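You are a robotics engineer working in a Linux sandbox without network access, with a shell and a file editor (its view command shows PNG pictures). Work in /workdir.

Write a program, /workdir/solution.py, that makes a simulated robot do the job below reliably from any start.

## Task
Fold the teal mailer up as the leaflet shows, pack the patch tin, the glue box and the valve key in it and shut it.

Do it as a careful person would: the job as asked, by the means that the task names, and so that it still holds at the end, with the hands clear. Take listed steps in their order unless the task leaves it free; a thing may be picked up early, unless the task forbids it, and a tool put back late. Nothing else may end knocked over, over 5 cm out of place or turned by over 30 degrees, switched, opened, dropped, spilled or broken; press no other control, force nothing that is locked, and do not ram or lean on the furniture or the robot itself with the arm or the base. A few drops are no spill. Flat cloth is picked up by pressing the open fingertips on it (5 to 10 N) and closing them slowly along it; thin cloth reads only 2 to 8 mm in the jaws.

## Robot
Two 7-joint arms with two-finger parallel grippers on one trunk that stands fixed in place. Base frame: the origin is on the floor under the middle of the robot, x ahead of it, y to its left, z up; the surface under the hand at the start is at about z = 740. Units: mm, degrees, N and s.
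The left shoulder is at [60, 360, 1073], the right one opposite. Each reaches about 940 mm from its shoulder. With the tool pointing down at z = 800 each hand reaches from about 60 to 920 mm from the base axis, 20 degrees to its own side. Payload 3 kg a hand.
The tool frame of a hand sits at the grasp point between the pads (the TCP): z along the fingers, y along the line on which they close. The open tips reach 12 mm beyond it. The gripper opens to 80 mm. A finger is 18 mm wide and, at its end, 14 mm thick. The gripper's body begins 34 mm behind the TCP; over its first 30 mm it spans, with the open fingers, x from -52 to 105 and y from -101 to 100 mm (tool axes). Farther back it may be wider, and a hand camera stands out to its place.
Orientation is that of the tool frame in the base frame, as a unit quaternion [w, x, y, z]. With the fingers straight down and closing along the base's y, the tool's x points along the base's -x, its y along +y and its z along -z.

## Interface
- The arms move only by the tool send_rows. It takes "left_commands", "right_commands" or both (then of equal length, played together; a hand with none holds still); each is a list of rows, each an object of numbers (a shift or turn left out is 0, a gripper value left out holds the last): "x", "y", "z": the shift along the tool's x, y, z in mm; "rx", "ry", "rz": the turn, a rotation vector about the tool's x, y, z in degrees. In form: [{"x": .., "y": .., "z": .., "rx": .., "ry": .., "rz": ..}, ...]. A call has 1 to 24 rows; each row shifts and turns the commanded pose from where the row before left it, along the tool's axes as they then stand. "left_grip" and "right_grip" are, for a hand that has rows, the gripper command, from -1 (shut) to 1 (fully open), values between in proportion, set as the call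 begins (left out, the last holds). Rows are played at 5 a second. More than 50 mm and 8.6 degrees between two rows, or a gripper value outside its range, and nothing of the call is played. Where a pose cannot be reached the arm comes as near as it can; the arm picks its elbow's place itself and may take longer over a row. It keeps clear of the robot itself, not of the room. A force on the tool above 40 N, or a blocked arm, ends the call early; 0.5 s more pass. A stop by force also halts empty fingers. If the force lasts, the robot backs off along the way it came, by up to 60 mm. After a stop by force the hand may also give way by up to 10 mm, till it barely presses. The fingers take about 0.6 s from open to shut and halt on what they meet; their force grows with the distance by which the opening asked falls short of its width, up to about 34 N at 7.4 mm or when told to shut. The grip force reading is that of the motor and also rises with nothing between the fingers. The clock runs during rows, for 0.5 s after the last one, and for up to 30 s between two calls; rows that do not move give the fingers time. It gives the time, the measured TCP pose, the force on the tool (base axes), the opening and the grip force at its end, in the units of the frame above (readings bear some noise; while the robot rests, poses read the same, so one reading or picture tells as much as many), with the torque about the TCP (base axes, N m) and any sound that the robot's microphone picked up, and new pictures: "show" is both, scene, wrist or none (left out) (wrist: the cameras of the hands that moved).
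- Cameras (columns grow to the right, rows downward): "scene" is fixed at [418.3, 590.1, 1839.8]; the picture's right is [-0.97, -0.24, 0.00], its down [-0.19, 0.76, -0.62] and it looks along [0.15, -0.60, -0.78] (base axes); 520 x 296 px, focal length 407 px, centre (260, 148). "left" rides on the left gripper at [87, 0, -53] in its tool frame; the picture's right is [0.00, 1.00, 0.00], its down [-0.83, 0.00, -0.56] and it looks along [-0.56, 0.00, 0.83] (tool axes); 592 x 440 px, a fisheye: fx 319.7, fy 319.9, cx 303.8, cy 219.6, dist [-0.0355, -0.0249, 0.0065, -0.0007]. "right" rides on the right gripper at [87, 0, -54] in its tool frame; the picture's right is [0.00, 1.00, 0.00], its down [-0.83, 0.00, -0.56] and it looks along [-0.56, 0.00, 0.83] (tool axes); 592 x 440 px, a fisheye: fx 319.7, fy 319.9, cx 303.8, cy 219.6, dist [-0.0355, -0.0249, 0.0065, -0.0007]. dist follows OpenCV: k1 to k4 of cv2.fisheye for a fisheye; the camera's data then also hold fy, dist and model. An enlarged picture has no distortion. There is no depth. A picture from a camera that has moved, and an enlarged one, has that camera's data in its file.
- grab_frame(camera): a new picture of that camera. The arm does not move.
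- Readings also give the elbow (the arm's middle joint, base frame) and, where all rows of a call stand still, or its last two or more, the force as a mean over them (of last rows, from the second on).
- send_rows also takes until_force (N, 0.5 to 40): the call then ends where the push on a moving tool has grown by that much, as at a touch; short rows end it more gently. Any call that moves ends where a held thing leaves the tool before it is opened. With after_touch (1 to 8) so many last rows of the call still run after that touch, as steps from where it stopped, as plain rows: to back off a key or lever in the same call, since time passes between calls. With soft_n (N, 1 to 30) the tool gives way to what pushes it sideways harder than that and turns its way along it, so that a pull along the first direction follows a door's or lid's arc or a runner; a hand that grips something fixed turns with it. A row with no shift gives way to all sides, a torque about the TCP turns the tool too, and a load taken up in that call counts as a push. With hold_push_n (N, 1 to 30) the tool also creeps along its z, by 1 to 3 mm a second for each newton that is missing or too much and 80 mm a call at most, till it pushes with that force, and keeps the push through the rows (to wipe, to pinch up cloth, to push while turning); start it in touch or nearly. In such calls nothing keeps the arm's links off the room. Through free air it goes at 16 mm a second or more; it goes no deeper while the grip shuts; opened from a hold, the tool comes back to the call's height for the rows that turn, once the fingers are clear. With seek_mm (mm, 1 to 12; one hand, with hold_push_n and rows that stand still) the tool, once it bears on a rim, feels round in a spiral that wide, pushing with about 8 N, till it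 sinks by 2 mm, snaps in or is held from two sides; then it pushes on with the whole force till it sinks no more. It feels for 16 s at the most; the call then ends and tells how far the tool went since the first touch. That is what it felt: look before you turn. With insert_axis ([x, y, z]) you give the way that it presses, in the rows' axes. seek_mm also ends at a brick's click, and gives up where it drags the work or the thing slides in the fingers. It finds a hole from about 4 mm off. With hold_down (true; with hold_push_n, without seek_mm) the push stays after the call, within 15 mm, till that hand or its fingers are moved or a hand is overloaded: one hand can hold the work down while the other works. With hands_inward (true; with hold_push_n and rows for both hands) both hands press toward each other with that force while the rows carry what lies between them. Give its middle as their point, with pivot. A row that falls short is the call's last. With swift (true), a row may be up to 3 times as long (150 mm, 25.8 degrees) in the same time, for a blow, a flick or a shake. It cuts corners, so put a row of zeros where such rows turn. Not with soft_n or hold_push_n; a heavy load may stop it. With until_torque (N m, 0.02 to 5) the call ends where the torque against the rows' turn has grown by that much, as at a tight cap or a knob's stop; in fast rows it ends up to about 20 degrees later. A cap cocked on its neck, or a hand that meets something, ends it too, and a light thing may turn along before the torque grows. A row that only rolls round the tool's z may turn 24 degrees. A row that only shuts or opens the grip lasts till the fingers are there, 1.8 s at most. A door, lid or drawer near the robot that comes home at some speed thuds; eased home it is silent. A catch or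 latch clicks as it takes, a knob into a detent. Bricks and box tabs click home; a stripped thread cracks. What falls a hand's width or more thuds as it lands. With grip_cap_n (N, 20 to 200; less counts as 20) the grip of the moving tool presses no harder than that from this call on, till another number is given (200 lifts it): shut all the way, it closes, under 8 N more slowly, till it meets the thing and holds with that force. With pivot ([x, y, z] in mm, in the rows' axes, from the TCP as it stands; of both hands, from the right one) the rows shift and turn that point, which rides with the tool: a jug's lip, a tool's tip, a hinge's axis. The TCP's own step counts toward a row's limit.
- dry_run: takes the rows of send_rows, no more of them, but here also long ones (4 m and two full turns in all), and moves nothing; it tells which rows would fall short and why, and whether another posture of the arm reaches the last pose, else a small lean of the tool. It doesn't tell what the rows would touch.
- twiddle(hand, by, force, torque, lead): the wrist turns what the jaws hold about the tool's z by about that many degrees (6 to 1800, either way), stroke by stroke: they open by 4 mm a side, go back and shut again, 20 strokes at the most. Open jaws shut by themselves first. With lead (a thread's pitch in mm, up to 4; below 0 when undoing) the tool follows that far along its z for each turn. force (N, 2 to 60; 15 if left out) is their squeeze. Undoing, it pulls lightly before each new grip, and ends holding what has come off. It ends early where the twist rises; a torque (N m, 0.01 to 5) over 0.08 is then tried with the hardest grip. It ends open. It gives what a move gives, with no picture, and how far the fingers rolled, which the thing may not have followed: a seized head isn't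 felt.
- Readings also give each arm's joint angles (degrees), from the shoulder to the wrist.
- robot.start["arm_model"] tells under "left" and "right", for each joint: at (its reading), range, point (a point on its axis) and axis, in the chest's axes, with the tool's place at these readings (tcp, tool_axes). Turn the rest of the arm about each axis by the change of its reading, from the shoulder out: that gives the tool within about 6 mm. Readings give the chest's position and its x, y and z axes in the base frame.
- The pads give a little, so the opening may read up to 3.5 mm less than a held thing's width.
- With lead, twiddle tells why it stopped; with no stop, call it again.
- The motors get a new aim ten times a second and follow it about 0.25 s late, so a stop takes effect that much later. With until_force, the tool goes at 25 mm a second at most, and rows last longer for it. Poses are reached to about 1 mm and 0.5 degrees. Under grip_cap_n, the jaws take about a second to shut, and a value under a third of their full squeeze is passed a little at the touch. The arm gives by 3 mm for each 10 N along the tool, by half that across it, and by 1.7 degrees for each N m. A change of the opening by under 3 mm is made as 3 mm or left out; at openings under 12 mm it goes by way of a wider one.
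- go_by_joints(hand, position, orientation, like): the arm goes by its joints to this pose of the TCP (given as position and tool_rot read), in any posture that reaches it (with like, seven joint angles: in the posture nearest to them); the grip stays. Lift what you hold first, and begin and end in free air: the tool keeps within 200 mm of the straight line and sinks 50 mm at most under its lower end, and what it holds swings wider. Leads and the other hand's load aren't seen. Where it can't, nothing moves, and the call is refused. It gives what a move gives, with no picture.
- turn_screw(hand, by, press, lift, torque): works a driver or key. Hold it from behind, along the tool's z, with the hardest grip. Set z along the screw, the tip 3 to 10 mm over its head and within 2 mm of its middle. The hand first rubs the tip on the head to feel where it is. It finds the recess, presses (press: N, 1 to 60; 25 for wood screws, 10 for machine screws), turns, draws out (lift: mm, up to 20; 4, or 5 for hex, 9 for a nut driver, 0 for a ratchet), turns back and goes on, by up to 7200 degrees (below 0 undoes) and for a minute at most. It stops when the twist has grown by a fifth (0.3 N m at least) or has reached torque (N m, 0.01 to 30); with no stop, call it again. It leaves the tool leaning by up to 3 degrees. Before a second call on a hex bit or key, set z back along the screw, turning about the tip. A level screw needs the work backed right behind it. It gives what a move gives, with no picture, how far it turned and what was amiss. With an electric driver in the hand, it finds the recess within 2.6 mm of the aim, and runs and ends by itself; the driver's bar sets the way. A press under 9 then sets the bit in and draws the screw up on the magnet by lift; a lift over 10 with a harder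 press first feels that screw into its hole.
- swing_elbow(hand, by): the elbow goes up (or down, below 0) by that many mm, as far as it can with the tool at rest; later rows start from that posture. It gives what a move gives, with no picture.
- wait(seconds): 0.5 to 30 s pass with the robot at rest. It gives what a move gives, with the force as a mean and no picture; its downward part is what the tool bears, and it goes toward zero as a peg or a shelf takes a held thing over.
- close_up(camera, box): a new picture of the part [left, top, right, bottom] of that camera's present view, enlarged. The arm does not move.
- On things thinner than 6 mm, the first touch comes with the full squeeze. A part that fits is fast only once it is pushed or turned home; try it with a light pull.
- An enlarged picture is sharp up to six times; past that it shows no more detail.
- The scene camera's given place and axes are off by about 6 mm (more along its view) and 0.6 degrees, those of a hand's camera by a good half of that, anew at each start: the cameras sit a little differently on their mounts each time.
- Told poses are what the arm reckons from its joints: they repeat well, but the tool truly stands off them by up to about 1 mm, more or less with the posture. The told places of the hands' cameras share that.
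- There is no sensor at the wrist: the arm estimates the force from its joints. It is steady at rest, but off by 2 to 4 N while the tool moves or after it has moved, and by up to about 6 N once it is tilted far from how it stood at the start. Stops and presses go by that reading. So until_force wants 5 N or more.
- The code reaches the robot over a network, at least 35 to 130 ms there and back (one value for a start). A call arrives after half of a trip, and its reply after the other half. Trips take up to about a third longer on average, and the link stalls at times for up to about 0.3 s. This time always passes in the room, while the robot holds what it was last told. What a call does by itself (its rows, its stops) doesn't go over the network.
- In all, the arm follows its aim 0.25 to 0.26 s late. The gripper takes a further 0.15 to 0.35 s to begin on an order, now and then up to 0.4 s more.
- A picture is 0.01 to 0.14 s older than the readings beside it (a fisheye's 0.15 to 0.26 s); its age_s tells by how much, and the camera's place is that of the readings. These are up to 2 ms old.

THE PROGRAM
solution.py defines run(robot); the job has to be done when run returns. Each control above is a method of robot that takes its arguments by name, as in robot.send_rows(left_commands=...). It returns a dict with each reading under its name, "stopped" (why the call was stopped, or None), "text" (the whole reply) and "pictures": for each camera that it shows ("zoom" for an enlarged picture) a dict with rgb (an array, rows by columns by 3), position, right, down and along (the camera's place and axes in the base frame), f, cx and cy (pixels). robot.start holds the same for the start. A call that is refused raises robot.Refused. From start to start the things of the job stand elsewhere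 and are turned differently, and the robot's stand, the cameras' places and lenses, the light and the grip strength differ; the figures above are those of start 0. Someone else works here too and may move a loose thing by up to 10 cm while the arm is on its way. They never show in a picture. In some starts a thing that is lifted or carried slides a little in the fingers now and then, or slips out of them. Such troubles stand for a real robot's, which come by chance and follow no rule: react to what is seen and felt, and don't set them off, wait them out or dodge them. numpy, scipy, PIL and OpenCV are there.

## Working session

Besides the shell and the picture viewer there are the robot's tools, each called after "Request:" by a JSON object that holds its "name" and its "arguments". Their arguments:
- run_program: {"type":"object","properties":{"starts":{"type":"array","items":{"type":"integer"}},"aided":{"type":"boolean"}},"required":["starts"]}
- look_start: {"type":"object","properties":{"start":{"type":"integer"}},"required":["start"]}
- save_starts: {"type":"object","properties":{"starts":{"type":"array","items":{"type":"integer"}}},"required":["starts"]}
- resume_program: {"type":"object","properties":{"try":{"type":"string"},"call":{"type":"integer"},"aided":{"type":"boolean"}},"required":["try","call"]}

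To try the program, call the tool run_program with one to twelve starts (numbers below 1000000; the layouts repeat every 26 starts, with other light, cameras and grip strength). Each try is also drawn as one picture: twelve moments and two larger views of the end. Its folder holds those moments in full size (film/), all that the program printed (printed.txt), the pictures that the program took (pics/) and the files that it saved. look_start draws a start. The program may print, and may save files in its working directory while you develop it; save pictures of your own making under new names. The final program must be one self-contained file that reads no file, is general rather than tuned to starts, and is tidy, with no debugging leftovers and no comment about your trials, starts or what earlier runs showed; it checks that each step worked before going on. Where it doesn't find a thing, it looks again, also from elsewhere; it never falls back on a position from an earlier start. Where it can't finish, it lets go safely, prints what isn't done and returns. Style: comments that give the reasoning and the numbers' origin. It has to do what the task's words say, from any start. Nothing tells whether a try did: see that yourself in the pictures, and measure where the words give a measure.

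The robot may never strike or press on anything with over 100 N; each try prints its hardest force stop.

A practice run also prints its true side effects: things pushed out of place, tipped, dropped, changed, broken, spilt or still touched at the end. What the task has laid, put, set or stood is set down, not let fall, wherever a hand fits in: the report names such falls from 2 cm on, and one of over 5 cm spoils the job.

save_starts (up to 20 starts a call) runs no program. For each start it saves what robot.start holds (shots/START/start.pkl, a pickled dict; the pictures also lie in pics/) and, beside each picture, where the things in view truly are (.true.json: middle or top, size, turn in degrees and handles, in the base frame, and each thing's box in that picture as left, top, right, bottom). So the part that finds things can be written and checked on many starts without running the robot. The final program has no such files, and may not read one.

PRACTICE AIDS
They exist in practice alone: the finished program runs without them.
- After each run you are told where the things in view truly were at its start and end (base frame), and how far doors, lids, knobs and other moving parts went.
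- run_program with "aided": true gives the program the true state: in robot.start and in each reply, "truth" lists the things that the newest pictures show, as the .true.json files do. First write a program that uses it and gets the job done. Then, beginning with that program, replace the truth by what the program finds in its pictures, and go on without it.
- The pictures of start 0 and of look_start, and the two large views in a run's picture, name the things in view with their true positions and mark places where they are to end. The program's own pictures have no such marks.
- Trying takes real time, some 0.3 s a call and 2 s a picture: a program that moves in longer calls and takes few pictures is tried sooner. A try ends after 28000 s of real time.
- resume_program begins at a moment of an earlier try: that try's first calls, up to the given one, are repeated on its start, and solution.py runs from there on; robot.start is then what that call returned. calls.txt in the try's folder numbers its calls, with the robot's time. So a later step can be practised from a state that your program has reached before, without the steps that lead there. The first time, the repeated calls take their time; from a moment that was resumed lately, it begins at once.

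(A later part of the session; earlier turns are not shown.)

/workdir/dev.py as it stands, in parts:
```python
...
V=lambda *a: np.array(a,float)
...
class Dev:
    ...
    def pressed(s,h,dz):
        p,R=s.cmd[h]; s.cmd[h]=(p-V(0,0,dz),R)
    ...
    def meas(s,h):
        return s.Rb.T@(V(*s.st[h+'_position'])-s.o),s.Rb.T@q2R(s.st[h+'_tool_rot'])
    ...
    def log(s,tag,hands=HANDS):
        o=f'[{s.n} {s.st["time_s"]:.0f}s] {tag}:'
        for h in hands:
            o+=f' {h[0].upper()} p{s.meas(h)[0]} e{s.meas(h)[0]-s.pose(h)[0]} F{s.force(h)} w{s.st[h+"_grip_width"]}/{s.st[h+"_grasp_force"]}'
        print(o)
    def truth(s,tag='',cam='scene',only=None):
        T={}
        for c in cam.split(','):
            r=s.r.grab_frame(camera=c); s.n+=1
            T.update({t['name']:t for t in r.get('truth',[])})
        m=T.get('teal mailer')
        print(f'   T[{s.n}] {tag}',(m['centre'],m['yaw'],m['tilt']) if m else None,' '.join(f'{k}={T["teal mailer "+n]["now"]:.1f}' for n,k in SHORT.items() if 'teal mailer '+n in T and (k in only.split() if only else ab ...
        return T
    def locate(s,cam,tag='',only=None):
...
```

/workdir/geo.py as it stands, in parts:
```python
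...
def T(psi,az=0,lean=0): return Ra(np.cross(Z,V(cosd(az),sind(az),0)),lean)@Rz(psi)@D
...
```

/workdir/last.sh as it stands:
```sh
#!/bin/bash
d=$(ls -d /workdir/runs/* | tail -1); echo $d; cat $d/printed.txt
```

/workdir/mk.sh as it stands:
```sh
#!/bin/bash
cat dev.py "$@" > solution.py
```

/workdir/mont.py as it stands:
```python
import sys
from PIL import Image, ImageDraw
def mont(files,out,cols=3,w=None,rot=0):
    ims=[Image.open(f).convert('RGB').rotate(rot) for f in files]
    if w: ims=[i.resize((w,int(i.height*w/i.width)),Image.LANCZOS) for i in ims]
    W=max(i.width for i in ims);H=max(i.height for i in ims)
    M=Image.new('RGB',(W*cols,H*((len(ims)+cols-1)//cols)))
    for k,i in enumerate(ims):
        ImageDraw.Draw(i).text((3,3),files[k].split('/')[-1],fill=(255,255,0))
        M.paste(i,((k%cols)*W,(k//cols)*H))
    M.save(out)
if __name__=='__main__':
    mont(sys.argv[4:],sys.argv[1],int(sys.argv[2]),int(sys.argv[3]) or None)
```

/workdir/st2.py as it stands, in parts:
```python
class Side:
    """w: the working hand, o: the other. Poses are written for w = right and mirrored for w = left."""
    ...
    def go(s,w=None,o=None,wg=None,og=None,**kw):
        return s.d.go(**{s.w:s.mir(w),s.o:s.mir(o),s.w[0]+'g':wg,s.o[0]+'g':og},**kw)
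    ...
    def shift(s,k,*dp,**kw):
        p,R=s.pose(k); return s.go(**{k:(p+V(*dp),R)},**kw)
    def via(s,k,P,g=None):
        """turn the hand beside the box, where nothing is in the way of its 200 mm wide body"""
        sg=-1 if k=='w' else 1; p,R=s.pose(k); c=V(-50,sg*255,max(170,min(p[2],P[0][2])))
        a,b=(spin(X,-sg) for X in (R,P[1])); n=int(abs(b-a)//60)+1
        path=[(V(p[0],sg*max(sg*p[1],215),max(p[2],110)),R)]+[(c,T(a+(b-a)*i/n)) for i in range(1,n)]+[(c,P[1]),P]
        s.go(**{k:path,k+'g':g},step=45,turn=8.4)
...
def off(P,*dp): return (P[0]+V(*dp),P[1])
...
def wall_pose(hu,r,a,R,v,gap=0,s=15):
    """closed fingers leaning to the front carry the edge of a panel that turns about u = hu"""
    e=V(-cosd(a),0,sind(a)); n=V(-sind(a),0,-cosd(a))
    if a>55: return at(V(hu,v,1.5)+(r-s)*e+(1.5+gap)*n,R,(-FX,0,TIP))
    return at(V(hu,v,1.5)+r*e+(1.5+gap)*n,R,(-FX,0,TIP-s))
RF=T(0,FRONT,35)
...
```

Request:
{"name": "resume_program", "arguments": {"try": "029_start15", "call": 34, "aided": true}}

```text
start 15: the program ran to its end; ended at 346 s after 183 calls; force stops 0; side effects: none; picture: runs/038_start15/film.png
truly, at the start (base frame, mm): teal mailer middle [571.0, 50.0, 742.0], turned -90.0 degrees; patch tin middle [810.0, 338.0, 748.0], turned 35.0 degrees; teal mailer inside top [575.0, 50.0, 743.0], turned -90.0 degrees; glue box middle [575.0, -290.0, 748.0], turned 49.0 degrees; valve key middle [660.0, -222.0, 748.0], turned -101.0 degrees; teal mailer left inner wall middle [573.0, 232.0, 742.0], turned to -0.0 degrees (shut 90.0, open 0.0); teal mailer left wall top middle [573.0, 200.0, 742.0], turned to -0.0 degrees (shut 90.0, open 0.0); teal mailer left outer wall middle [572.0, 168.0, 742.0],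 turned to 0.0 degrees (shut 90.0, open 0.0); teal mailer left back ear middle [651.0, 157.0, 741.0], turned to 0.0 degrees (shut 90.0, open 0.0); teal mailer right inner wall middle [570.0, -131.0, 742.0], turned to -0.0 degrees (shut 90.0, open 0.0); teal mailer left front ear middle [493.0, 159.0, 742.0], turned to 0.0 degrees (shut 90.0, open 0.0); teal mailer right wall top middle [570.0, -99.0, 742.0], turned to -0.0 degrees (shut 90.0, open 0.0); teal mailer left lid wing middle [732.0, 147.0, 741.0], turned to 0.0 degrees (shut 90.0, open 0.0); teal mailer right outer wall middle [570.0, -67.0, 742.0], turned to 0.0 degrees (shut 90.0, open 0.0); teal mailer right front ear middle [491.0, -56.0, 742.0], turned to 0.0 degrees (shut 90.0, open 0.0); teal mailer right back ear middle [649.0, -58.0, 741.0], turned to -0.0 degrees (shut 90.0, open 0.0)
truly, at the end (base frame, mm): teal mailer middle [509.0, -14.0, 741.0], turned -97.0 degrees; patch tin middle [810.0, 338.0, 748.0], turned 35.0 degrees; teal mailer inside top [513.0, -14.0, 743.0], turned -97.0 degrees; glue box middle [575.0, -290.0, 748.0], turned 49.0 degrees; valve key middle [660.0, -222.0, 748.0], turned -101.0 degrees; teal mailer left lid wing middle [616.0, 72.0, 841.0], turned to 0.4 degrees (shut 90.0, open 0.0); teal mailer right back ear middle [541.0, -111.0, 775.0], turned to 71.2 degrees (shut 90.0, open 0.0); teal mailer right front ear middle [464.0, -100.0, 772.0], turned to 74.3 degrees (shut 90.0, open 0.0); teal mailer right lid wing middle [590.0, -123.0, 841.0], turned to 1.2 degrees (shut 90.0, open 0.0); teal mailer left inner wall middle [522.0, 88.0, 804.0], turned to 71.4 degrees (shut 90.0, open 0.0); teal mailer tuck flap middle [632.0, -29.0, 910.0], turned to 0.3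 degrees (shut 90.0, open 0.0); teal mailer lid middle [603.0, -26.0, 841.0], turned to 0.9 degrees (shut 90.0, open 0.0); teal mailer right outer wall middle [495.0, -130.0, 742.0], turned to 0.7 degrees (shut 90.0, open 0.0); teal mailer left back ear middle [564.0, 72.0, 775.0], turned to 71.8 degrees (shut 90.0, open 0.0); teal mailer right wall top middle [490.0, -162.0, 742.0], turned to -0.0 degrees (shut 90.0, open 0.0); teal mailer left wall top middle [526.0, 113.0, 788.0], turned to 33.6 degrees (shut 90.0, open 0.0)
truly, parts that move: teal mailer left inner wall turns from 90 (shut) to 0 (open) degrees: -0 at the start, -0 to 123.2 on the way, 71.4 at the end; teal mailer left wall top turns from 90 (shut) to 0 (open) degrees: -0 at the start, -0.1 to 68.1 on the way, 33.6 at the end; teal mailer left outer wall turns from 90 (shut) to 0 (open) degrees: 0 at the start, 0 to 90.5 on the way, 49.8 at the end; teal mailer left back ear turns from 90 (shut) to 0 (open) degrees: 0 at the start, -5.6 to 89.9 on the way, 71.8 at the end; teal mailer right inner wall turns from 90 (shut) to 0 (open) degrees: -0 at the start, -0 to -0 on the way, -0 at the end; teal mailer left front ear turns from 90 (shut) to 0 (open) degrees: 0 at the start, -25.6 to 97.3 on the way, 77.2 at the end; teal mailer right wall top turns from 90 (shut) to 0 (open) degrees: -0 at the start, -0 to -0 on the way, -0 at the end; teal mailer left lid wing turns from 90 (shut) to 0 (open) degrees: 0 at the start, 0 to 0.5 on the way, 0.4 at the end
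82.9 lfe=77.4 lbe=80.4 lo=50.5 lt=33.7 li=71.7 lid=4.2 rw=1.2 tuck=0.6
@@ drop_lid 142
@@ grip_lid 145
[148 296s] lid pinch: L p[ 71.5  64.  158.3] e[-0.2  0.  -0.3] F[ 1.3 -3.6  2.6] w0.0/25.7
[149 297s] lid up: L p[ 54.8  64.3 159.3] e[-0.3  0.4 -0.6] F[ 1.6 -4.   4.3] w0.0/25.9
   T[151]  ([515.0, -15.0, 741.0], -94.0, 0) B=66.5 lfe=77.2 lbe=71.9 rbe=71.3 lo=49.8 lt=33.6 li=71.5 lid=1.0 rw=1.2
@@ flap_up 151
   T[155] rolled ([515.0, -15.0, 741.0], -94.0, 0) lfe=77.2 lbe=71.9 lo=49.8 lt=33.6 li=71.5 lid=1.0
   T[158] under ([515.0, -15.0, 741.0], -94.0, 0) rfe=77.1 lbe=71.9 rbe=71.3 lt=33.6 li=71.5 lid=1.0
[159 312s] flap 25: L p[ 55.2  64.6 159.8] e[ 0.1  0.6 -0.1] F[ 1.7 -3.2  2.8] w0.0/25.8 R p[ -42.3 -199.    38.3] e[-0.3  0.1 -2. ] F[-1.  -0.4 -1.6] w0.0/29.6
   T[160]  ([515.0, -15.0, 741.0], -94.0, 0) rfe=77.1 lbe=71.9 rbe=71.3 lt=33.6 li=71.5 lid=1.0
   T[164]  ([515.0, -15.0, 741.0], -94.0, 0) B=66.5 lfe=77.2 lbe=71.9 lo=49.8 lt=33.6 li=71.5 lid=1.0
@@ roll_wall 164
[168 333s] rolled: L p[ 51.7  83.1 159.6] e[ 0.   0.8 -0.3] F[ 0.7 -4.6  1.1] w0.0/26.2 R p[ -8.5 -86.   38.9] e[-0.5  0.4 -1.6] F[ 0.4 -1.   0. ] w45.9/0.0
   T[169]  ([509.0, -14.0, 741.0], -97.0, 0) F=81.0 B=66.1 rfe=74.3 rbe=71.3 li=71.4 ro=0.7 rw=1.2
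[170 335s] down: L p[ 51.7  83.3 159.6] e[-0.   1.  -0.3] F[ 0.7 -4.6  1.1] w0.0/26.2 R p[ -8.5 -84.1  34.8] e[-0.5  0.9 -1.4] F[ 1.2 -1.  -0.5] w23.8/0.0
   T[171]  ([509.0, -14.0, 741.0], -97.0, 0) F=81.0 B=66.1 rfe=74.3 rbe=71.3 li=71.4 ro=0.7 lid=0.9
[172 337s] click: L p[ 51.7  83.1 159.6] e[ 0.   0.8 -0.3] F[ 0.7 -4.6  1.1] w0.0/26.6 R p[ -8.4 -84.2  34.8] e[-0.4  0.8 -1.4] F[ 1.2 -1.  -0.6] w0.0/29.7
   T[174]  ([509.0, -14.0, 741.0], -97.0, 0) F=81.0 B=66.1 rfe=74.3 rbe=71.3 li=71.4 ro=0.7 lid=0.9
   T[176] eased ([509.0, -14.0, 741.0], -97.0, 0) F=81.0 B=66.1 rfe=74.3 rbe=71.3 li=71.4 ro=0.7 lid=0.9
[177 341s] palm: L p[ 51.6  83.1 159.6] e[-0.1  0.8 -0.3] F[ 2.  -4.1  1.5] w0.0/25.8 R p[ -7.8 -84.5  20.7] e[ 0.2  0.5 -1.5] F[ 1.5 -0.8  0.6] w20.1/0.0
   T[178]  ([509.0, -14.0, 741.0], -97.0, 0) F=81.0 B=66.1 rfe=74.3 rbe=71.2 li=71.4 ro=0.7 lid=0.9 rw=1.2
[179 343s] click: L p[ 51.7  83.1 159.6] e[ 0.   0.8 -0.3] F[ 2.  -4.1  1.4] w0.0/25.9 R p[ -7.9 -84.4  20.8] e[ 0.1  0.6 -1.4] F[ 1.5 -0.9  0.6] w0.0/29.5
   T[180]  ([509.0, -14.0, 741.0], -97.0, 0) F=81.0 B=66.1 rfe=74.3 rbe=71.2 li=71.4 ro=0.7 lid=0.9 rw=1.2
   T[183]  ([509.0, -14.0, 741.0], -97.0, 0) rfe=74.3 lbe=71.8 rbe=71.2 lt=33.6 li=71.4 ro=0.7 lid=0.9 rw=1.2
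```

```bash
cd /workdir && ./last.sh | cut -c1-220
```

```text
/workdir/runs/038_start15
   T[2]  ([523.0, 0.0, 754.0], -89.0, 14) F=1.3 B=14.1 lo=1.2 ro=1.2
@@ front_wall 2
[5 54s] hold: L p[16.3 21.6 16.1] e[ 0.6 -0.4  8.4] F[-6.5  4.  21.5] w79.9/0.0
   T[6]  ([521.0, 0.0, 741.0], -89.0, 0) F=1.3 B=13.6 lo=0.8 ro=0.8
[10 62s] F 156: L p[20.7 21.1 16.1] e[ 3.3 -1.2  8.4] F[ 1.2 -2.6 18.2] w79.9/0.0 R p[-33.4 -28.9  28.9] e[-0.9  1.1  6. ] F[-3.6 -1.3 15. ] w0.0/29.7
   T[11]  ([524.0, -1.0, 741.0], -89.0, 0) F=144.0 B=13.6 lfe=-20.5 rfe=-20.5
[12 64s] F 162: L p[20.7 21.1 16.1] e[ 3.3 -1.2  8.4] F[ 1.6 -2.8 17.9] w79.9/0.0 R p[-32.9 -29.   28.3] e[-2.  1.  9.] F[-5.9 -2.4 23.8] w0.0/29.2
   T[13]  ([524.0, -1.0, 741.0], -89.0, 0) F=145.9 B=13.6 lfe=-25.6 rfe=-25.6
   T[20]  ([525.0, 0.0, 754.0], -89.0, 13) F=80.6 B=13.3 lfe=-9.0 rfe=-9.0
@@ back_wall 20
[27 90s] hold: L p[-6.7 -0.1 15.2] e[ 1.3 -0.1  7. ] F[-3.7  1.8 13.7] w79.9/0.0
   T[33]  ([524.0, 0.0, 742.0], -88.0, 0) F=80.6 B=28.9 lfe=-9.0 rfe=-9.0 lid=0.8 tuck=1.4
[37 108s] hold: L p[  1.2 190.5  16.3] e[ 1.2 -0.4  8.5] F[-9.1  0.1 25.8] w70.0/0.6
[38 114s] B 145: L p[  1.2 190.4  16.3] e[ 1.2 -0.5  8.5] F[-8.9  0.4 25.4] w70.0/0.2 R p[-84.2 -71.2 122.4] e[-0.7 -0.4 -0.1] F[ 1.6 -2.7 -0.5] w0.0/29.3
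   T[39]  ([521.0, 1.0, 755.0], -89.0, 7) F=80.6 lfe=-9.0 rfe=-9.0 lbe=-5.6 lo=4.1 lt=2.0 li=0.8 lid=13.8 tuck=1.4
   T[46]  ([522.0, 1.0, 741.0], -89.0, 0) F=80.6 lfe=-9.0 lbe=-1.5 rbe=-1.1 lid=1.2 tuck=1.4
@@ ears 46
[50 130s] upright: L p[-52.4  62.6  47.2] e[0.7 0.5 0.7] F[ 0.1 -3.2  4.9] w3.1/38.0
   T[58]  ([522.0, 0.0, 742.0], -89.0, 0) F=87.8 B=67.3 lfe=-9.0 lbe=-1.4 rbe=48.9 rw=1.3
   T[76]  ([523.0, -1.0, 741.0], -89.0, 0) F=80.4 lfe=-9.0 rfe=77.3 rbe=71.4 rw=1.3
@@ ears 76
[80 185s] upright: R p[-52.9 -61.6  45.7] e[ 0.2  0.5 -0.8] F[ 0.1 -1.3  3.4] w3.1/38.0
   T[87]  ([523.0, -1.0, 742.0], -89.0, 0) F=87.8 B=67.1 rfe=77.3 lbe=48.1 rbe=71.4
   T[105]  ([522.0, -1.0, 741.0], -89.0, 0) F=79.4 lfe=77.3 rfe=77.3 lbe=71.9 rbe=71.4
@@ grip_lid 105
[108 233s] lid pinch: R p[111.2 -63.3 147.4] e[ 0.   0.7 -0.9] F[ 0.1 -0.9  0.1] w2.7/38.0
[109 235s] lid up: R p[ 59.7 -63.5 160.2] e[-0.7  0.5  0.5] F[ 1.1 -0.9  3.3] w2.7/38.3
   T[111]  ([519.0, -3.0, 742.0], -89.0, 0) B=83.1 lfe=77.3 lbe=71.9 rbe=71.4 lid=4.0 rw=1.3
@@ flap_up 111
   T[114] rolled ([519.0, -4.0, 758.0], -89.0, 11) B=82.9 rfe=77.2 rbe=71.4 ro=11.0 lid=3.9 rw=1.2
   T[117] under ([519.0, -4.0, 758.0], -89.0, 11) B=82.9 lfe=77.3 rfe=77.2 lbe=71.9 rbe=71.4 lid=4.0 rw=1.2
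[118 248s] flap 25: L p[-41.8 200.4  40.1] e[ 0.2  1.3 -0.2] F[-1.6 -2.1  0.1] w0.0/29.1 R p[ 60.  -63.7 160. ] e[-0.4  0.3  0.3] F[ 0.5 -0.6  6.1] w2.7/37.7
   T[119]  ([519.0, -3.0, 742.0], -89.0, 0) B=83.1 lfe=77.3 lbe=71.9 rbe=71.4 lo=16.1 lt=8.0 li=7.1 lid=4.2 rw=1.2
   T[123]  ([519.0, -3.0, 742.0], -89.0, 0) B=82.6 rfe=77.2 rbe=71.4 lo=31.1 lt=1.3 li=1.4 ro=0.9 lid=4.5 rw=1.2
@@ roll_wall 123
[127 269s] rolled: L p[-7.6 86.4 41.1] e[0.4 0.1 0.6] F[ 0.4 -3.4  5.5] w46.2/0.6 R p[ 63.7 -62.1 159.8] e[0.1 0.4 0.1] F[ 0.1 -0.9  4.2] w2.7/38.4
   T[128]  ([519.0, -3.0, 741.0], -89.0, 0) F=75.9 B=82.8 lfe=91.7 lbe=89.4 lo=89.4 lt=62.7 li=85.7 lid=4.5 rw=1.2
[129 270s] down: L p[-7.4 84.5 37.7] e[ 0.6 -0.5  1.5] F[ 0.7 -5.9  4.8] w24.8/2.5 R p[ 62.9 -60.4 159.7] e[-0.8  2.1 -0. ] F[0.4 5.1 4.2] w2.7/37.9
   T[130]  ([519.0, 0.0, 742.0], -90.0, 0) F=76.0 B=82.7 lfe=89.1 lbe=89.3 lo=89.0 lt=59.0 li=102.5 lid=4.5 rw=1.2 tuck=0.8
[131 272s] click: L p[-7.8 86.2 36.3] e[0.2 1.2 0.1] F[-1.8 -0.6  4.2] w8.8/38.0 R p[ 63.5 -61.6 159.8] e[-0.2  0.9  0.1] F[-0.4  1.   4.5] w2.7/38.2
   T[133]  ([519.0, -2.0, 742.0], -89.0, 0) F=76.8 B=82.7 lfe=89.9 lbe=89.9 lo=90.4 lt=58.4 li=121.1 lid=4.4 rw=1.2 tuck=0.6
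   T[135] eased ([519.0, -2.0, 741.0], -89.0, 0) F=77.3 B=82.8 lfe=89.5 lbe=89.6 lo=90.1 lt=48.4 li=119.0 lid=4.4 rw=1.2 tuck=0.7
[136 276s] palm: L p[-7.2 84.7 30.7] e[ 0.8 -0.3  8.5] F[-2.9  0.2 22.5] w20.1/1.7 R p[ 63.2 -61.6 159.8] e[-0.5  0.9  0.1] F[-0.7 -0.2  4. ] w2.7/38.1
   T[137]  ([520.0, -2.0, 741.0], -89.0, 0) F=77.8 B=82.9 lfe=89.5 lbe=89.5 lo=90.0 lt=51.1 li=117.7 lid=4.3 rw=1.2 tuck=0.6
[138 278s] click: L p[-7.1 86.5 30.1] e[0.9 1.5 7.9] F[-5.   3.6 23. ] w8.8/37.6 R p[ 63.2 -61.6 159.8] e[-0.5  0.9  0.1] F[-0.6 -0.4  3.9] w2.7/38.7
   T[139]  ([520.0, -2.0, 741.0], -89.0, 0) F=78.5 B=82.9 lfe=90.0 lbe=89.9 lo=90.5 lt=55.7 li=123.2 lid=4.3 rw=1.2
   T[142]  ([519.0, -2.0, 742.0], -89.0, 0) F=78.7 B=82.9 lfe=77.4 lbe=80.4 lo=50.5 lt=33.7 li=71.7 lid=4.2 rw=1.2 tuck=0.6
@@ drop_lid 142
@@ grip_lid 145
[148 296s] lid pinch: L p[ 71.5  64.  158.3] e[-0.2  0.  -0.3] F[ 1.3 -3.6  2.6] w0.0/25.7
[149 297s] lid up: L p[ 54.8  64.3 159.3] e[-0.3  0.4 -0.6] F[ 1.6 -4.   4.3] w0.0/25.9
   T[151]  ([515.0, -15.0, 741.0], -94.0, 0) B=66.5 lfe=77.2 lbe=71.9 rbe=71.3 lo=49.8 lt=33.6 li=71.5 lid=1.0 rw=1.2
@@ flap_up 151
   T[155] rolled ([515.0, -15.0, 741.0], -94.0, 0) lfe=77.2 lbe=71.9 lo=49.8 lt=33.6 li=71.5 lid=1.0
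   T[158] under ([515.0, -15.0, 741.0], -94.0, 0) rfe=77.1 lbe=71.9 rbe=71.3 lt=33.6 li=71.5 lid=1.0
[159 312s] flap 25: L p[ 55.2  64.6 159.8] e[ 0.1  0.6 -0.1] F[ 1.7 -3.2  2.8] w0.0/25.8 R p[ -42.3 -199.    38.3] e[-0.3  0.1 -2. ] F[-1.  -0.4 -1.6] w0.0/29.6
   T[160]  ([515.0, -15.0, 741.0], -94.0, 0) rfe=77.1 lbe=71.9 rbe=71.3 lt=33.6 li=71.5 lid=1.0
   T[164]  ([515.0, -15.0, 741.0], -94.0, 0) B=66.5 lfe=77.2 lbe=71.9 lo=49.8 lt=33.6 li=71.5 lid=1.0
@@ roll_wall 164
[168 333s] rolled: L p[ 51.7  83.1 159.6] e[ 0.   0.8 -0.3] F[ 0.7 -4.6  1.1] w0.0/26.2 R p[ -8.5 -86.   38.9] e[-0.5  0.4 -1.6] F[ 0.4 -1.   0. ] w45.9/0.0
   T[169]  ([509.0, -14.0, 741.0], -97.0, 0) F=81.0 B=66.1 rfe=74.3 rbe=71.3 li=71.4 ro=0.7 rw=1.2
[170 335s] down: L p[ 51.7  83.3 159.6] e[-0.   1.  -0.3] F[ 0.7 -4.6  1.1] w0.0/26.2 R p[ -8.5 -84.1  34.8] e[-0.5  0.9 -1.4] F[ 1.2 -1.  -0.5] w23.8/0.0
   T[171]  ([509.0, -14.0, 741.0], -97.0, 0) F=81.0 B=66.1 rfe=74.3 rbe=71.3 li=71.4 ro=0.7 lid=0.9
[172 337s] click: L p[ 51.7  83.1 159.6] e[ 0.   0.8 -0.3] F[ 0.7 -4.6  1.1] w0.0/26.6 R p[ -8.4 -84.2  34.8] e[-0.4  0.8 -1.4] F[ 1.2 -1.  -0.6] w0.0/29.7
   T[174]  ([509.0, -14.0, 741.0], -97.0, 0) F=81.0 B=66.1 rfe=74.3 rbe=71.3 li=71.4 ro=0.7 lid=0.9
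   T[176] eased ([509.0, -14.0, 741.0], -97.0, 0) F=81.0 B=66.1 rfe=74.3 rbe=71.3 li=71.4 ro=0.7 lid=0.9
[177 341s] palm: L p[ 51.6  83.1 159.6] e[-0.1  0.8 -0.3] F[ 2.  -4.1  1.5] w0.0/25.8 R p[ -7.8 -84.5  20.7] e[ 0.2  0.5 -1.5] F[ 1.5 -0.8  0.6] w20.1/0.0
   T[178]  ([509.0, -14.0, 741.0], -97.0, 0) F=81.0 B=66.1 rfe=74.3 rbe=71.2 li=71.4 ro=0.7 lid=0.9 rw=1.2
[179 343s] click: L p[ 51.7  83.1 159.6] e[ 0.   0.8 -0.3] F[ 2.  -4.1  1.4] w0.0/25.9 R p[ -7.9 -84.4  20.8] e[ 0.1  0.6 -1.4] F[ 1.5 -0.9  0.6] w0.0/29.5
   T[180]  ([509.0, -14.0, 741.0], -97.0, 0) F=81.0 B=66.1 rfe=74.3 rbe=71.2 li=71.4 ro=0.7 lid=0.9 rw=1.2
   T[183]  ([509.0, -14.0, 741.0], -97.0, 0) rfe=74.3 lbe=71.8 rbe=71.2 lt=33.6 li=71.4 ro=0.7 lid=0.9 rw=1.2
```

```bash
cd /workdir && cat > e10.py <<'EOF'
def main(robot):
    d=Dev(robot); d.A.update(F=78.5,B=83,lid=4); d.locate('left,right'); R,L=Side(d,'right'),Side(d,'left')
    d.pressed('left',9); d.log('start'); tr=lambda t,c='left': d.truth(t,c+',scene','F B lfe lbe lo lt li')
    d.go(rg=60,still=2); R.shift('w',0,-70,30); tr('released')
    P=lambda a,gap=0: wall_pose(-51.5,57,a,RF,-50,gap,8)
    R.via('w',off(P(76,10),-30,0,60),0); R.go(w=P(76,10))
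    for a in (82,88,93): R.go(w=P(a),step=3,still=1); d.log(a); tr(a)
    d.go(lg=20,still=3); d.log('eased'); tr('eased'); print(d.st['text'])
    L.shift('w',0,0,-3,still=2); d.log('more'); tr('more')
    d.go(lg=0,still=4); d.log('shut'); tr('shut')
    d.go(lg=40,still=3); L.shift('w',0,0,90); tr('free')
EOF
./mk.sh geo.py st2.py e10.py; sed -n 168,176p runs/038_start15/calls.txt | cut -c1-200
```

```text
168 274.1 s send_rows
169 274.2 s grab_frame
170 276.4 s send_rows
171 276.4 s grab_frame
172 278.5 s send_rows
173 278.6 s grab_frame
174 280.6 s send_rows
175 281.8 s send_rows
176 281.9 s grab_frame
```

Request:
{"name": "resume_program", "arguments": {"try": "038_start15", "call": 172, "aided": true}}

```text
start 15: the program ran to its end; ended at 306 s after 30 calls; force stops 0; side effects: rk box front is still touched; picture: runs/039_start15/film.png
truly, at the start (base frame, mm): teal mailer middle [571.0, 50.0, 742.0], turned -90.0 degrees; patch tin middle [810.0, 338.0, 748.0], turned 35.0 degrees; teal mailer inside top [575.0, 50.0, 743.0], turned -90.0 degrees; glue box middle [575.0, -290.0, 748.0], turned 49.0 degrees; valve key middle [660.0, -222.0, 748.0], turned -101.0 degrees; teal mailer left inner wall middle [573.0, 232.0, 742.0], turned to -0.0 degrees (shut 90.0, open 0.0); teal mailer left wall top middle [573.0, 200.0, 742.0], turned to -0.0 degrees (shut 90.0, open 0.0); teal mailer left outer wall middle [572.0, 168.0, 742.0], turned to 0.0 degrees (shut 90.0, open 0.0); teal mailer left back ear middle [651.0, 157.0, 741.0], turned to 0.0 degrees (shut 90.0, open 0.0); teal mailer right inner wall middle [570.0, -131.0, 742.0], turned to -0.0 degrees (shut 90.0, open 0.0); teal mailer left front ear middle [493.0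, 159.0, 742.0], turned to 0.0 degrees (shut 90.0, open 0.0); teal mailer right wall top middle [570.0, -99.0, 742.0], turned to -0.0 degrees (shut 90.0, open 0.0); teal mailer left lid wing middle [732.0, 147.0, 741.0], turned to 0.0 degrees (shut 90.0, open 0.0); teal mailer right outer wall middle [570.0, -67.0, 742.0], turned to 0.0 degrees (shut 90.0, open 0.0); teal mailer right front ear middle [491.0, -56.0, 742.0], turned to 0.0 degrees (shut 90.0, open 0.0); teal mailer right back ear middle [649.0, -58.0, 741.0], turned to -0.0 degrees (shut 90.0, open 0.0)
truly, at the end (base frame, mm): teal mailer middle [529.0, -5.0, 741.0], turned -88.0 degrees; patch tin middle [810.0, 338.0, 748.0], turned 35.0 degrees; teal mailer inside top [533.0, -5.0, 743.0], turned -88.0 degrees; glue box middle [575.0, -290.0, 748.0], turned 49.0 degrees; valve key middle [660.0, -222.0, 748.0], turned -101.0 degrees; teal mailer left inner wall middle [526.0, 92.0, 802.0], turned to 72.2 degrees (shut 90.0, open 0.0); teal mailer front wall middle [473.0, -7.0, 770.0], turned to 81.4 degrees (shut 90.0, open 0.0); teal mailer right front ear middle [498.0, -96.0, 772.0], turned to 77.0 degrees (shut 90.0, open 0.0); teal mailer left wall top middle [525.0, 119.0, 790.0], turned to 39.7 degrees (shut 90.0, open 0.0); teal mailer left front ear middle [492.0, 83.0, 772.0], turned to 79.6 degrees (shut 90.0, open 0.0); teal mailer left outer wall middle [525.0, 101.0, 764.0], turned to 51.5 degrees (shut 90.0, open 0.0); teal mailer left lid wing middle [617.0, 96.0, 842.0], turned to 0.4 degrees (shut 90.0, open 0.0); teal mailer right outer wall middle [533.0, -122.0, 742.0], turned to 0.7 degrees (shut 90.0, open 0.0); teal mailer right back ear middle [574.0, -96.0, 775.0],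 turned to 71.2 degrees (shut 90.0, open 0.0); teal mailer right wall top middle [534.0, -155.0, 742.0], turned to 0.7 degrees (shut 90.0, open 0.0); teal mailer lid middle [620.0, -2.0, 842.0], turned to 0.4 degrees (shut 90.0, open 0.0)
truly, parts that move: teal mailer left inner wall turns from 90 (shut) to 0 (open) degrees: -0 at the start, -0 to 123.2 on the way, 72.2 at the end; teal mailer left wall top turns from 90 (shut) to 0 (open) degrees: -0 at the start, -0.1 to 75.4 on the way, 39.7 at the end; teal mailer left outer wall turns from 90 (shut) to 0 (open) degrees: 0 at the start, 0 to 90.5 on the way, 51.5 at the end; teal mailer left back ear turns from 90 (shut) to 0 (open) degrees: 0 at the start, -5.6 to 89.9 on the way, 89.9 at the end; teal mailer right inner wall turns from 90 (shut) to 0 (open) degrees: -0 at the start, -0 to -0 on the way, -0 at the end; teal mailer left front ear turns from 90 (shut) to 0 (open) degrees: 0 at the start, -25.6 to 97.3 on the way, 79.6 at the end; teal mailer right wall top turns from 90 (shut) to 0 (open) degrees: -0 at the start, -0 to 0.7 on the way, 0.7 at the end; teal mailer left lid wing turns from 90 (shut) to 0 (open) degrees: 0 at the start, 0 to 0.5 on the way, 0.4 at the end
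ased ([521.0, -2.0, 742.0], -89.0, 0) F=79.4 B=83.0 lfe=89.9 lbe=89.9 lo=90.4 lt=58.6 li=120.9
[9 293s] 82: L p[-7.4 83.6 29.6] e[ 1.3 -1.5  8.5] F[-2.6  0.9 18.8] w8.8/38.4 R p[-74.5 -50.6  54.4] e[-0.4 -0.6 -0.4] F[-0.4 -1.6 -0.8] w0.0/29.4
   T[11] 82 ([521.0, -3.0, 742.0], -89.0, 0) F=80.3 B=82.9 lfe=89.8 lo=90.3 lt=61.9 li=117.8
[12 294s] 88: L p[-6.5 83.7 29.4] e[ 2.2 -1.4  8.3] F[ 2.6 -3.2 17.3] w8.8/37.7 R p[-71.  -50.8  54.4] e[-2.  -0.8 -1. ] F[-3.7 -0.7 -1.2] w0.0/29.7
   T[14] 88 ([524.0, -4.0, 742.0], -88.0, 0) F=80.5 B=82.9 lfe=89.8 lo=90.3 lt=62.3 li=117.4
[15 296s] 93: L p[-6.  83.6 29.4] e[ 2.7 -1.5  8.3] F[ 0.9 -0.1 16.8] w9.2/38.0 R p[-66.3 -50.2  54.8] e[-1.6 -0.2 -0.7] F[-3.9 -1.7 -1.1] w0.0/29.1
   T[17] 93 ([525.0, -4.0, 742.0], -87.0, 0) F=83.8 B=82.9 lfe=89.8 lo=90.3 lt=62.8 li=116.9
[18 298s] eased: L p[-5.8 83.2 30.2] e[ 2.9 -1.9  9.1] F[-1.4 -1.1  2.4] w20.1/0.3 R p[-65.  -50.3  54.5] e[-0.3 -0.3 -1. ] F[-0.5 -1.3  0. ] w0.0/29.7
   T[20] eased ([526.0, 1.0, 741.0], -87.0, 0) F=83.9 B=81.0 lfe=89.4 lo=89.4 lt=56.8 li=109.7
time_s: 298.2
left_position: [513.0, 81.3, 770.2]
left_tool_rot: [0.004, -0.013, 1.0, -0.001]
left_ft_force: [-2.1, -1.5, 3.1]
left_mean force: [-1.43, -1.13, 2.43]
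left_ft_torque: [0.14, -0.19, 0.16]
left_grip_width: 20.1
left_grasp_force: 0.3
left_joint angles: [15.5, 31.0, 13.8, 128.7, -19.8, 21.8, 47.2]
left_elbow: [278.1, 279.1, 1303.0]
right_position: [455.5, -52.9, 794.5]
right_tool_rot: [0.299, -0.008, 0.954, 0.001]
right_ft_force: [0.0, -1.3, -0.1]
right_mean force: [-0.47, -1.33, 0.04]
right_ft_torque: [-0.08, -0.06, 0.15]
right_grip_width: 0.0
right_grasp_force: 29.7
right_joint angles: [139.7, -76.0, -106.6, 142.3, -129.4, 78.3, 110.0]
right_elbow: [349.0, -502.0, 1126.0]
left joints allow a turn about the tool's z of: [280.0, -100.0]
chest position: [-0.0, 0.1, 1073.1]
chest axes: [[1.0, 0.0, 0.0], [0.0, 1.0, 0.0], [0.0, 0.0, 1.0]]
[21 300s] more: L p[-5.8 83.9 28.4] e[ 2.9 -1.2 10.3] F[ 2.5 -0.4 20.9] w20.7/2.9 R p[-65.2 -50.4  54.6] e[-0.5 -0.4 -0.9] F[-0.1 -1.3 -0. ] w0.0/29.1
   T[23] more ([526.0, 1.0, 743.0], -87.0, 1) F=83.4 B=80.9 lfe=89.3 lo=89.0 lt=75.4 li=92.3
[24 302s] shut: L p[-5.9 85.1 28.5] e[ 2.8 -0.  10.4] F[ 0.4  1.5 23.2] w16.0/35.0 R p[-65.2 -50.3  54.7] e[-0.5 -0.3 -0.8] F[ 0.  -1.3 -0. ] w0.0/29.6
   T[26] shut ([526.0, 0.0, 746.0], -87.0, 3) F=83.4 B=81.0 lfe=89.3 lo=89.2 lt=73.7 li=99.0
   T[30] free ([529.0, -5.0, 741.0], -88.0, 0) F=81.5 lfe=79.6 lo=51.5 lt=39.7 li=72.2
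```

```bash
cd /workdir && head -5 runs/039_start15/printed.txt | cut -c1-250; ls runs/039_start15/pics | tr '\n' ' '; ls runs/039_start15/film | tr '\n' ' '
```

```text
   T[2]  ([520.0, -2.0, 741.0], -89.0, 0) F=78.5 B=82.9 lfe=90.0 lbe=89.9 rbe=71.4 lo=90.5 lt=55.9 li=123.1 lid=4.3 rw=1.2
[2 278s] start: L p[-8.7 85.1 30.1] e[0. 0. 9.] F[-5.1  3.6 23. ] w8.8/37.8 R p[ 62.7 -62.2 159.8] e[0. 0. 0.] F[-0.6 -0.4  3.9] w2.7/37.9
   T[6] released ([521.0, -2.0, 742.0], -89.0, 0) F=79.4 B=83.0 lfe=89.9 lbe=89.9 lo=90.4 lt=58.6 li=120.9
[9 293s] 82: L p[-7.4 83.6 29.6] e[ 1.3 -1.5  8.5] F[-2.6  0.9 18.8] w8.8/38.4 R p[-74.5 -50.6  54.4] e[-0.4 -0.6 -0.4] F[-0.4 -1.6 -0.8] w0.0/29.4
   T[11] 82 ([521.0, -3.0, 742.0], -89.0, 0) F=80.3 B=82.9 lfe=89.8 lo=90.3 lt=61.9 li=117.8
207_left.json 207_left.png 208_right.json 208_right.png 211_left.json 211_left.png 212_scene.json 212_scene.png 216_left.json 216_left.png 217_scene.json 217_scene.png 219_left.json 219_left.png 220_scene.json 220_scene.png 222_left.json 222_left.png 223_scene.json 223_scene.png 225_left.json 225_left.png 226_scene.json 226_scene.png 228_left.json 228_left.png 229_scene.json 229_scene.png 231_left.json 231_left.png 232_scene.json 232_scene.png 235_left.json 235_left.png 236_scene.json 236_scene.png 00_48s.png 01_67s.png 02_90s.png 03_114s.png 04_136s.png 05_170s.png 06_194s.png 07_231s.png 08_274s.png 09_295s.png 10_300s.png 11_306s.png 
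```

```bash
cd /workdir && p=runs/039_start15/pics; python mont.py /tmp/m.png 2 0 $p/222_left.png $p/225_left.png $p/228_left.png $p/231_left.png
```

```text
(no output)
```

View /tmp/m.png

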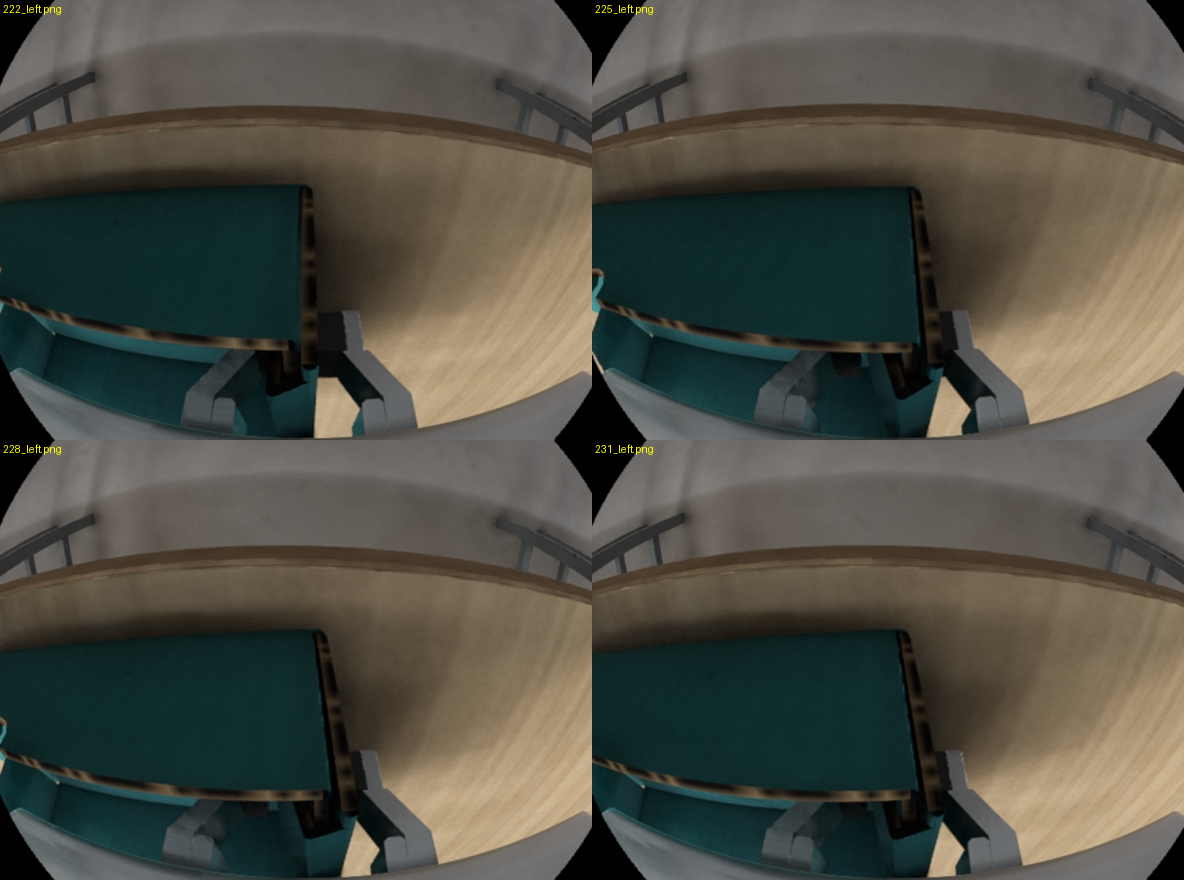

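```bash
cd /workdir && cat >> dev.py <<'EOF'
def zoom(d,h,P,half=40):
    """enlarged picture round the box-frame point P"""
    p,R=d.meas(h); q=R.T@(V(*P)-p)-V(87,0,-53.5); x,y,z=q[1],q@V(-.83,0,-.56),q@V(-.56,0,.83)
    r=np.hypot(x,y); th=np.arctan2(r,z); td=th*(1-.0355*th**2-.0249*th**4); c=V(304+320*td*x/r,220+320*td*y/r)
    c=np.clip(c,(half*4/3,half),(592-half*4/3,440-half))
    d.r.close_up(camera=h,box=[int(c[0]-half*4/3),int(c[1]-half),int(c[0]+half*4/3),int(c[1]+half)]); d.n+=1
EOF
cat > e10.py <<'EOF'
def main(robot):
    d=Dev(robot); d.A.update(F=78.5,B=83,lid=4); d.locate('left,right'); R,L=Side(d,'right'),Side(d,'left')
    d.pressed('left',10); d.log('start')
    def tr(t): d.log(t,['left']); d.truth(t,'left,right','F B lfe lbe lo lt li'); zoom(d,'right',(0,80,20),45)
    R.shift('w',-30,-30,80); R.go(w=(V(-60,-60,110),T(90))); R.go(w=(V(-55,-40,85),T(90))); tr('look')
    L.shift('w',0,0,5,still=2); tr('up5')
    L.shift('w',0,0,5,still=2); tr('up10')
    L.shift('w',0,0,5,still=2); tr('up15')
    L.shift('w',0,0,-14,step=2,still=2); tr('down')
    L.shift('w',0,0,-5,step=2,still=2); tr('down')
EOF
./mk.sh geo.py st2.py e10.py
```

```text
(no output)
```

Request:
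{"name": "resume_program", "arguments": {"try": "039_start15", "call": 196, "aided": true}}

```text
start 15: the program ran to its end; ended at 318 s after 28 calls; force stops 0; side effects: rk box left side is still touched; rk box left inner is still touched; rk box left roll is still touched; picture: runs/040_start15/film.png
truly, at the start (base frame, mm): teal mailer middle [571.0, 50.0, 742.0], turned -90.0 degrees; patch tin middle [810.0, 338.0, 748.0], turned 35.0 degrees; teal mailer inside top [575.0, 50.0, 743.0], turned -90.0 degrees; glue box middle [575.0, -290.0, 748.0], turned 49.0 degrees; valve key middle [660.0, -222.0, 748.0], turned -101.0 degrees; teal mailer left inner wall middle [573.0, 232.0, 742.0], turned to -0.0 degrees (shut 90.0, open 0.0); teal mailer left wall top middle [573.0, 200.0, 742.0], turned to -0.0 degrees (shut 90.0, open 0.0); teal mailer left outer wall middle [572.0, 168.0, 742.0], turned to 0.0 degrees (shut 90.0, open 0.0); teal mailer left back ear middle [651.0, 157.0, 741.0], turned to 0.0 degrees (shut 90.0, open 0.0); teal mailer right inner wall middle [570.0, -131.0, 742.0], turned to -0.0 degrees (shut 90.0, open 0.0); teal mailer left front ear middle [493.0, 159.0, 742.0], turned to 0.0 degrees (shut 90.0, open 0.0); teal mailer right wall top middle [570.0, -99.0, 742.0], turned to -0.0 degrees (shut 90.0, open 0.0); teal mailer left lid wing middle [732.0, 147.0, 741.0], turned to 0.0 degrees (shut 90.0, open 0.0); teal mailer right outer wall middle [570.0, -67.0, 742.0], turned to 0.0 degrees (shut 90.0, open 0.0); teal mailer right front ear middle [491.0, -56.0, 742.0], turned to 0.0 degrees (shut 90.0, open 0.0); teal mailer right back ear middle [649.0, -58.0, 741.0], turned to -0.0 degrees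 (shut 90.0, open 0.0)
truly, at the end (base frame, mm): teal mailer middle [522.0, -3.0, 742.0], turned -89.0 degrees; patch tin middle [810.0, 338.0, 748.0], turned 35.0 degrees; teal mailer inside top [526.0, -3.0, 743.0], turned -89.0 degrees; glue box middle [575.0, -290.0, 748.0], turned 49.0 degrees; valve key middle [660.0, -222.0, 748.0], turned -101.0 degrees; teal mailer left outer wall middle [520.0, 85.0, 771.0], turned to 90.1 degrees (shut 90.0, open 0.0); teal mailer left inner wall middle [520.0, 79.0, 774.0], turned to 109.6 degrees (shut 90.0, open 0.0); teal mailer left front ear middle [488.0, 82.0, 772.0], turned to 89.6 degrees (shut 90.0, open 0.0); teal mailer left wall top middle [520.0, 82.0, 801.0], turned to 70.5 degrees (shut 90.0, open 0.0); teal mailer left back ear middle [554.0, 83.0, 772.0], turned to 89.6 degrees (shut 90.0, open 0.0); teal mailer front wall middle [467.0, -4.0, 770.0], turned to 83.3 degrees (shut 90.0, open 0.0); teal mailer right front ear middle [490.0, -93.0, 771.0], turned to 77.1 degrees (shut 90.0, open 0.0); teal mailer back wall middle [578.0, -2.0, 770.0], turned to 81.5 degrees (shut 90.0, open 0.0); teal mailer left lid wing middle [587.0, 96.0, 849.0], turned to 0.4 degrees (shut 90.0, open 0.0); teal mailer right back ear middle [558.0, -94.0, 772.0], turned to 71.3 degrees (shut 90.0, open 0.0); teal mailer right outer wall middle [524.0, -120.0, 742.0], turned to 0.3 degrees (shut 90.0, open 0.0)
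truly, parts that move: teal mailer left inner wall turns from 90 (shut) to 0 (open) degrees: -0 at the start, -0 to 123.2 on the way, 109.6 at the end; teal mailer left wall top turns from 90 (shut) to 0 (open) degrees: -0 at the start, -0 to 75.4 on the way, 70.5 at the end; teal mailer left outer wall turns from 90 (shut) to 0 (open) degrees: 0 at the start, 0 to 90.5 on the way, 90.1 at the end; teal mailer left back ear turns from 90 (shut) to 0 (open) degrees: 0 at the start, 0 to 89.6 on the way, 89.6 at the end; teal mailer right inner wall turns from 90 (shut) to 0 (open) degrees: -0 at the start, -0 to -0 on the way, -0 at the end; teal mailer left front ear turns from 90 (shut) to 0 (open) degrees: 0 at the start, 0 to 90 on the way, 89.6 at the end; teal mailer right wall top turns from 90 (shut) to 0 (open) degrees: -0 at the start, -0 to -0 on the way, -0 at the end; teal mailer left lid wing turns from 90 (shut) to 0 (open) degrees: 0 at the start, 0 to 0.4 on the way, 0.4 at the end
   T[2]  ([526.0, 0.0, 746.0], -87.0, 3) F=83.4 B=81.0 lfe=89.3 rfe=77.1 rbe=71.3 lo=89.2 lt=73.7 li=99.0 lid=0.7
[2 302s] start: L p[-9.2 83.9 28.5] e[ 0.  0. 10.] F[ 0.4  1.5 23.2] w16.0/35.1 R p[-73.2 -49.4  54.9] e[0. 0. 0.] F[-0.  -1.3 -0. ] w0.0/29.4
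[5 308s] look: L p[-9.5 83.6 28.9] e[-0.3 -0.3 10.4] F[ 1.3  2.7 22.5] w9.2/37.9
   T[7] look ([524.0, -2.0, 742.0], -89.0, 0) F=83.3 B=81.3 lfe=89.5 lbe=89.5 lo=90.0 lt=69.0 li=111.0
[9 309s] up5: L p[-11.1  83.7  28.9] e[-1.9 -0.2  5.4] F[ 1.   0.8 11.2] w9.2/38.4
   T[11] up5 ([522.0, -2.0, 742.0], -89.0, 0) F=83.3 B=81.3 lfe=89.5 lbe=89.5 lo=90.0 lt=69.2 li=110.8
[13 311s] up10: L p[-13.2  84.2  29.4] e[-4.   0.3  0.9] F[1.1 0.9 1.6] w9.2/37.7
   T[15] up10 ([520.0, -2.0, 742.0], -89.0, 0) F=83.3 B=81.4 lfe=89.5 lbe=89.5 lo=90.0 lt=69.4 li=110.7
[17 312s] up15: L p[-12.2  83.9  33.5] e[-3.  0.  0.] F[ 0.2 -0.6 -0.3] w9.2/37.8
   T[19] up15 ([520.0, -2.0, 746.0], -89.0, 1) F=83.3 B=81.4 lfe=89.5 lbe=89.5 lo=90.0 lt=69.3 li=110.8
[21 315s] down: L p[-11.6  83.6  28.7] e[-2.4 -0.3  9.2] F[-5.1  3.7 22.5] w9.2/38.2
   T[23] down ([522.0, -3.0, 742.0], -89.0, 0) F=83.3 B=81.4 lfe=89.5 lbe=89.5 lo=90.0 lt=69.6 li=110.5
[25 317s] down: L p[-11.5  83.5  28.7] e[-2.3 -0.4 14.2] F[-7.9  4.7 34. ] w9.2/37.7
   T[27] down ([522.0, -3.0, 742.0], -89.0, 0) F=83.3 B=81.5 lfe=89.6 lbe=89.6 lo=90.1 lt=70.4 li=109.7
```

```bash
cd /workdir && ./last.sh | cut -c1-200 | head -8; p=$(ls -d runs/* | tail -1)/pics; python mont.py /tmp/m.png 3 0 $p/*zoom*.png
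```

```text
/workdir/runs/040_start15
   T[2]  ([526.0, 0.0, 746.0], -87.0, 3) F=83.4 B=81.0 lfe=89.3 rfe=77.1 rbe=71.3 lo=89.2 lt=73.7 li=99.0 lid=0.7
[2 302s] start: L p[-9.2 83.9 28.5] e[ 0.  0. 10.] F[ 0.4  1.5 23.2] w16.0/35.1 R p[-73.2 -49.4  54.9] e[0. 0. 0.] F[-0.  -1.3 -0. ] w0.0/29.4
[5 308s] look: L p[-9.5 83.6 28.9] e[-0.3 -0.3 10.4] F[ 1.3  2.7 22.5] w9.2/37.9
   T[7] look ([524.0, -2.0, 742.0], -89.0, 0) F=83.3 B=81.3 lfe=89.5 lbe=89.5 lo=90.0 lt=69.0 li=111.0
[9 309s] up5: L p[-11.1  83.7  28.9] e[-1.9 -0.2  5.4] F[ 1.   0.8 11.2] w9.2/38.4
   T[11] up5 ([522.0, -2.0, 742.0], -89.0, 0) F=83.3 B=81.3 lfe=89.5 lbe=89.5 lo=90.0 lt=69.2 li=110.8
[13 311s] up10: L p[-13.2  84.2  29.4] e[-4.   0.3  0.9] F[1.1 0.9 1.6] w9.2/37.7
```

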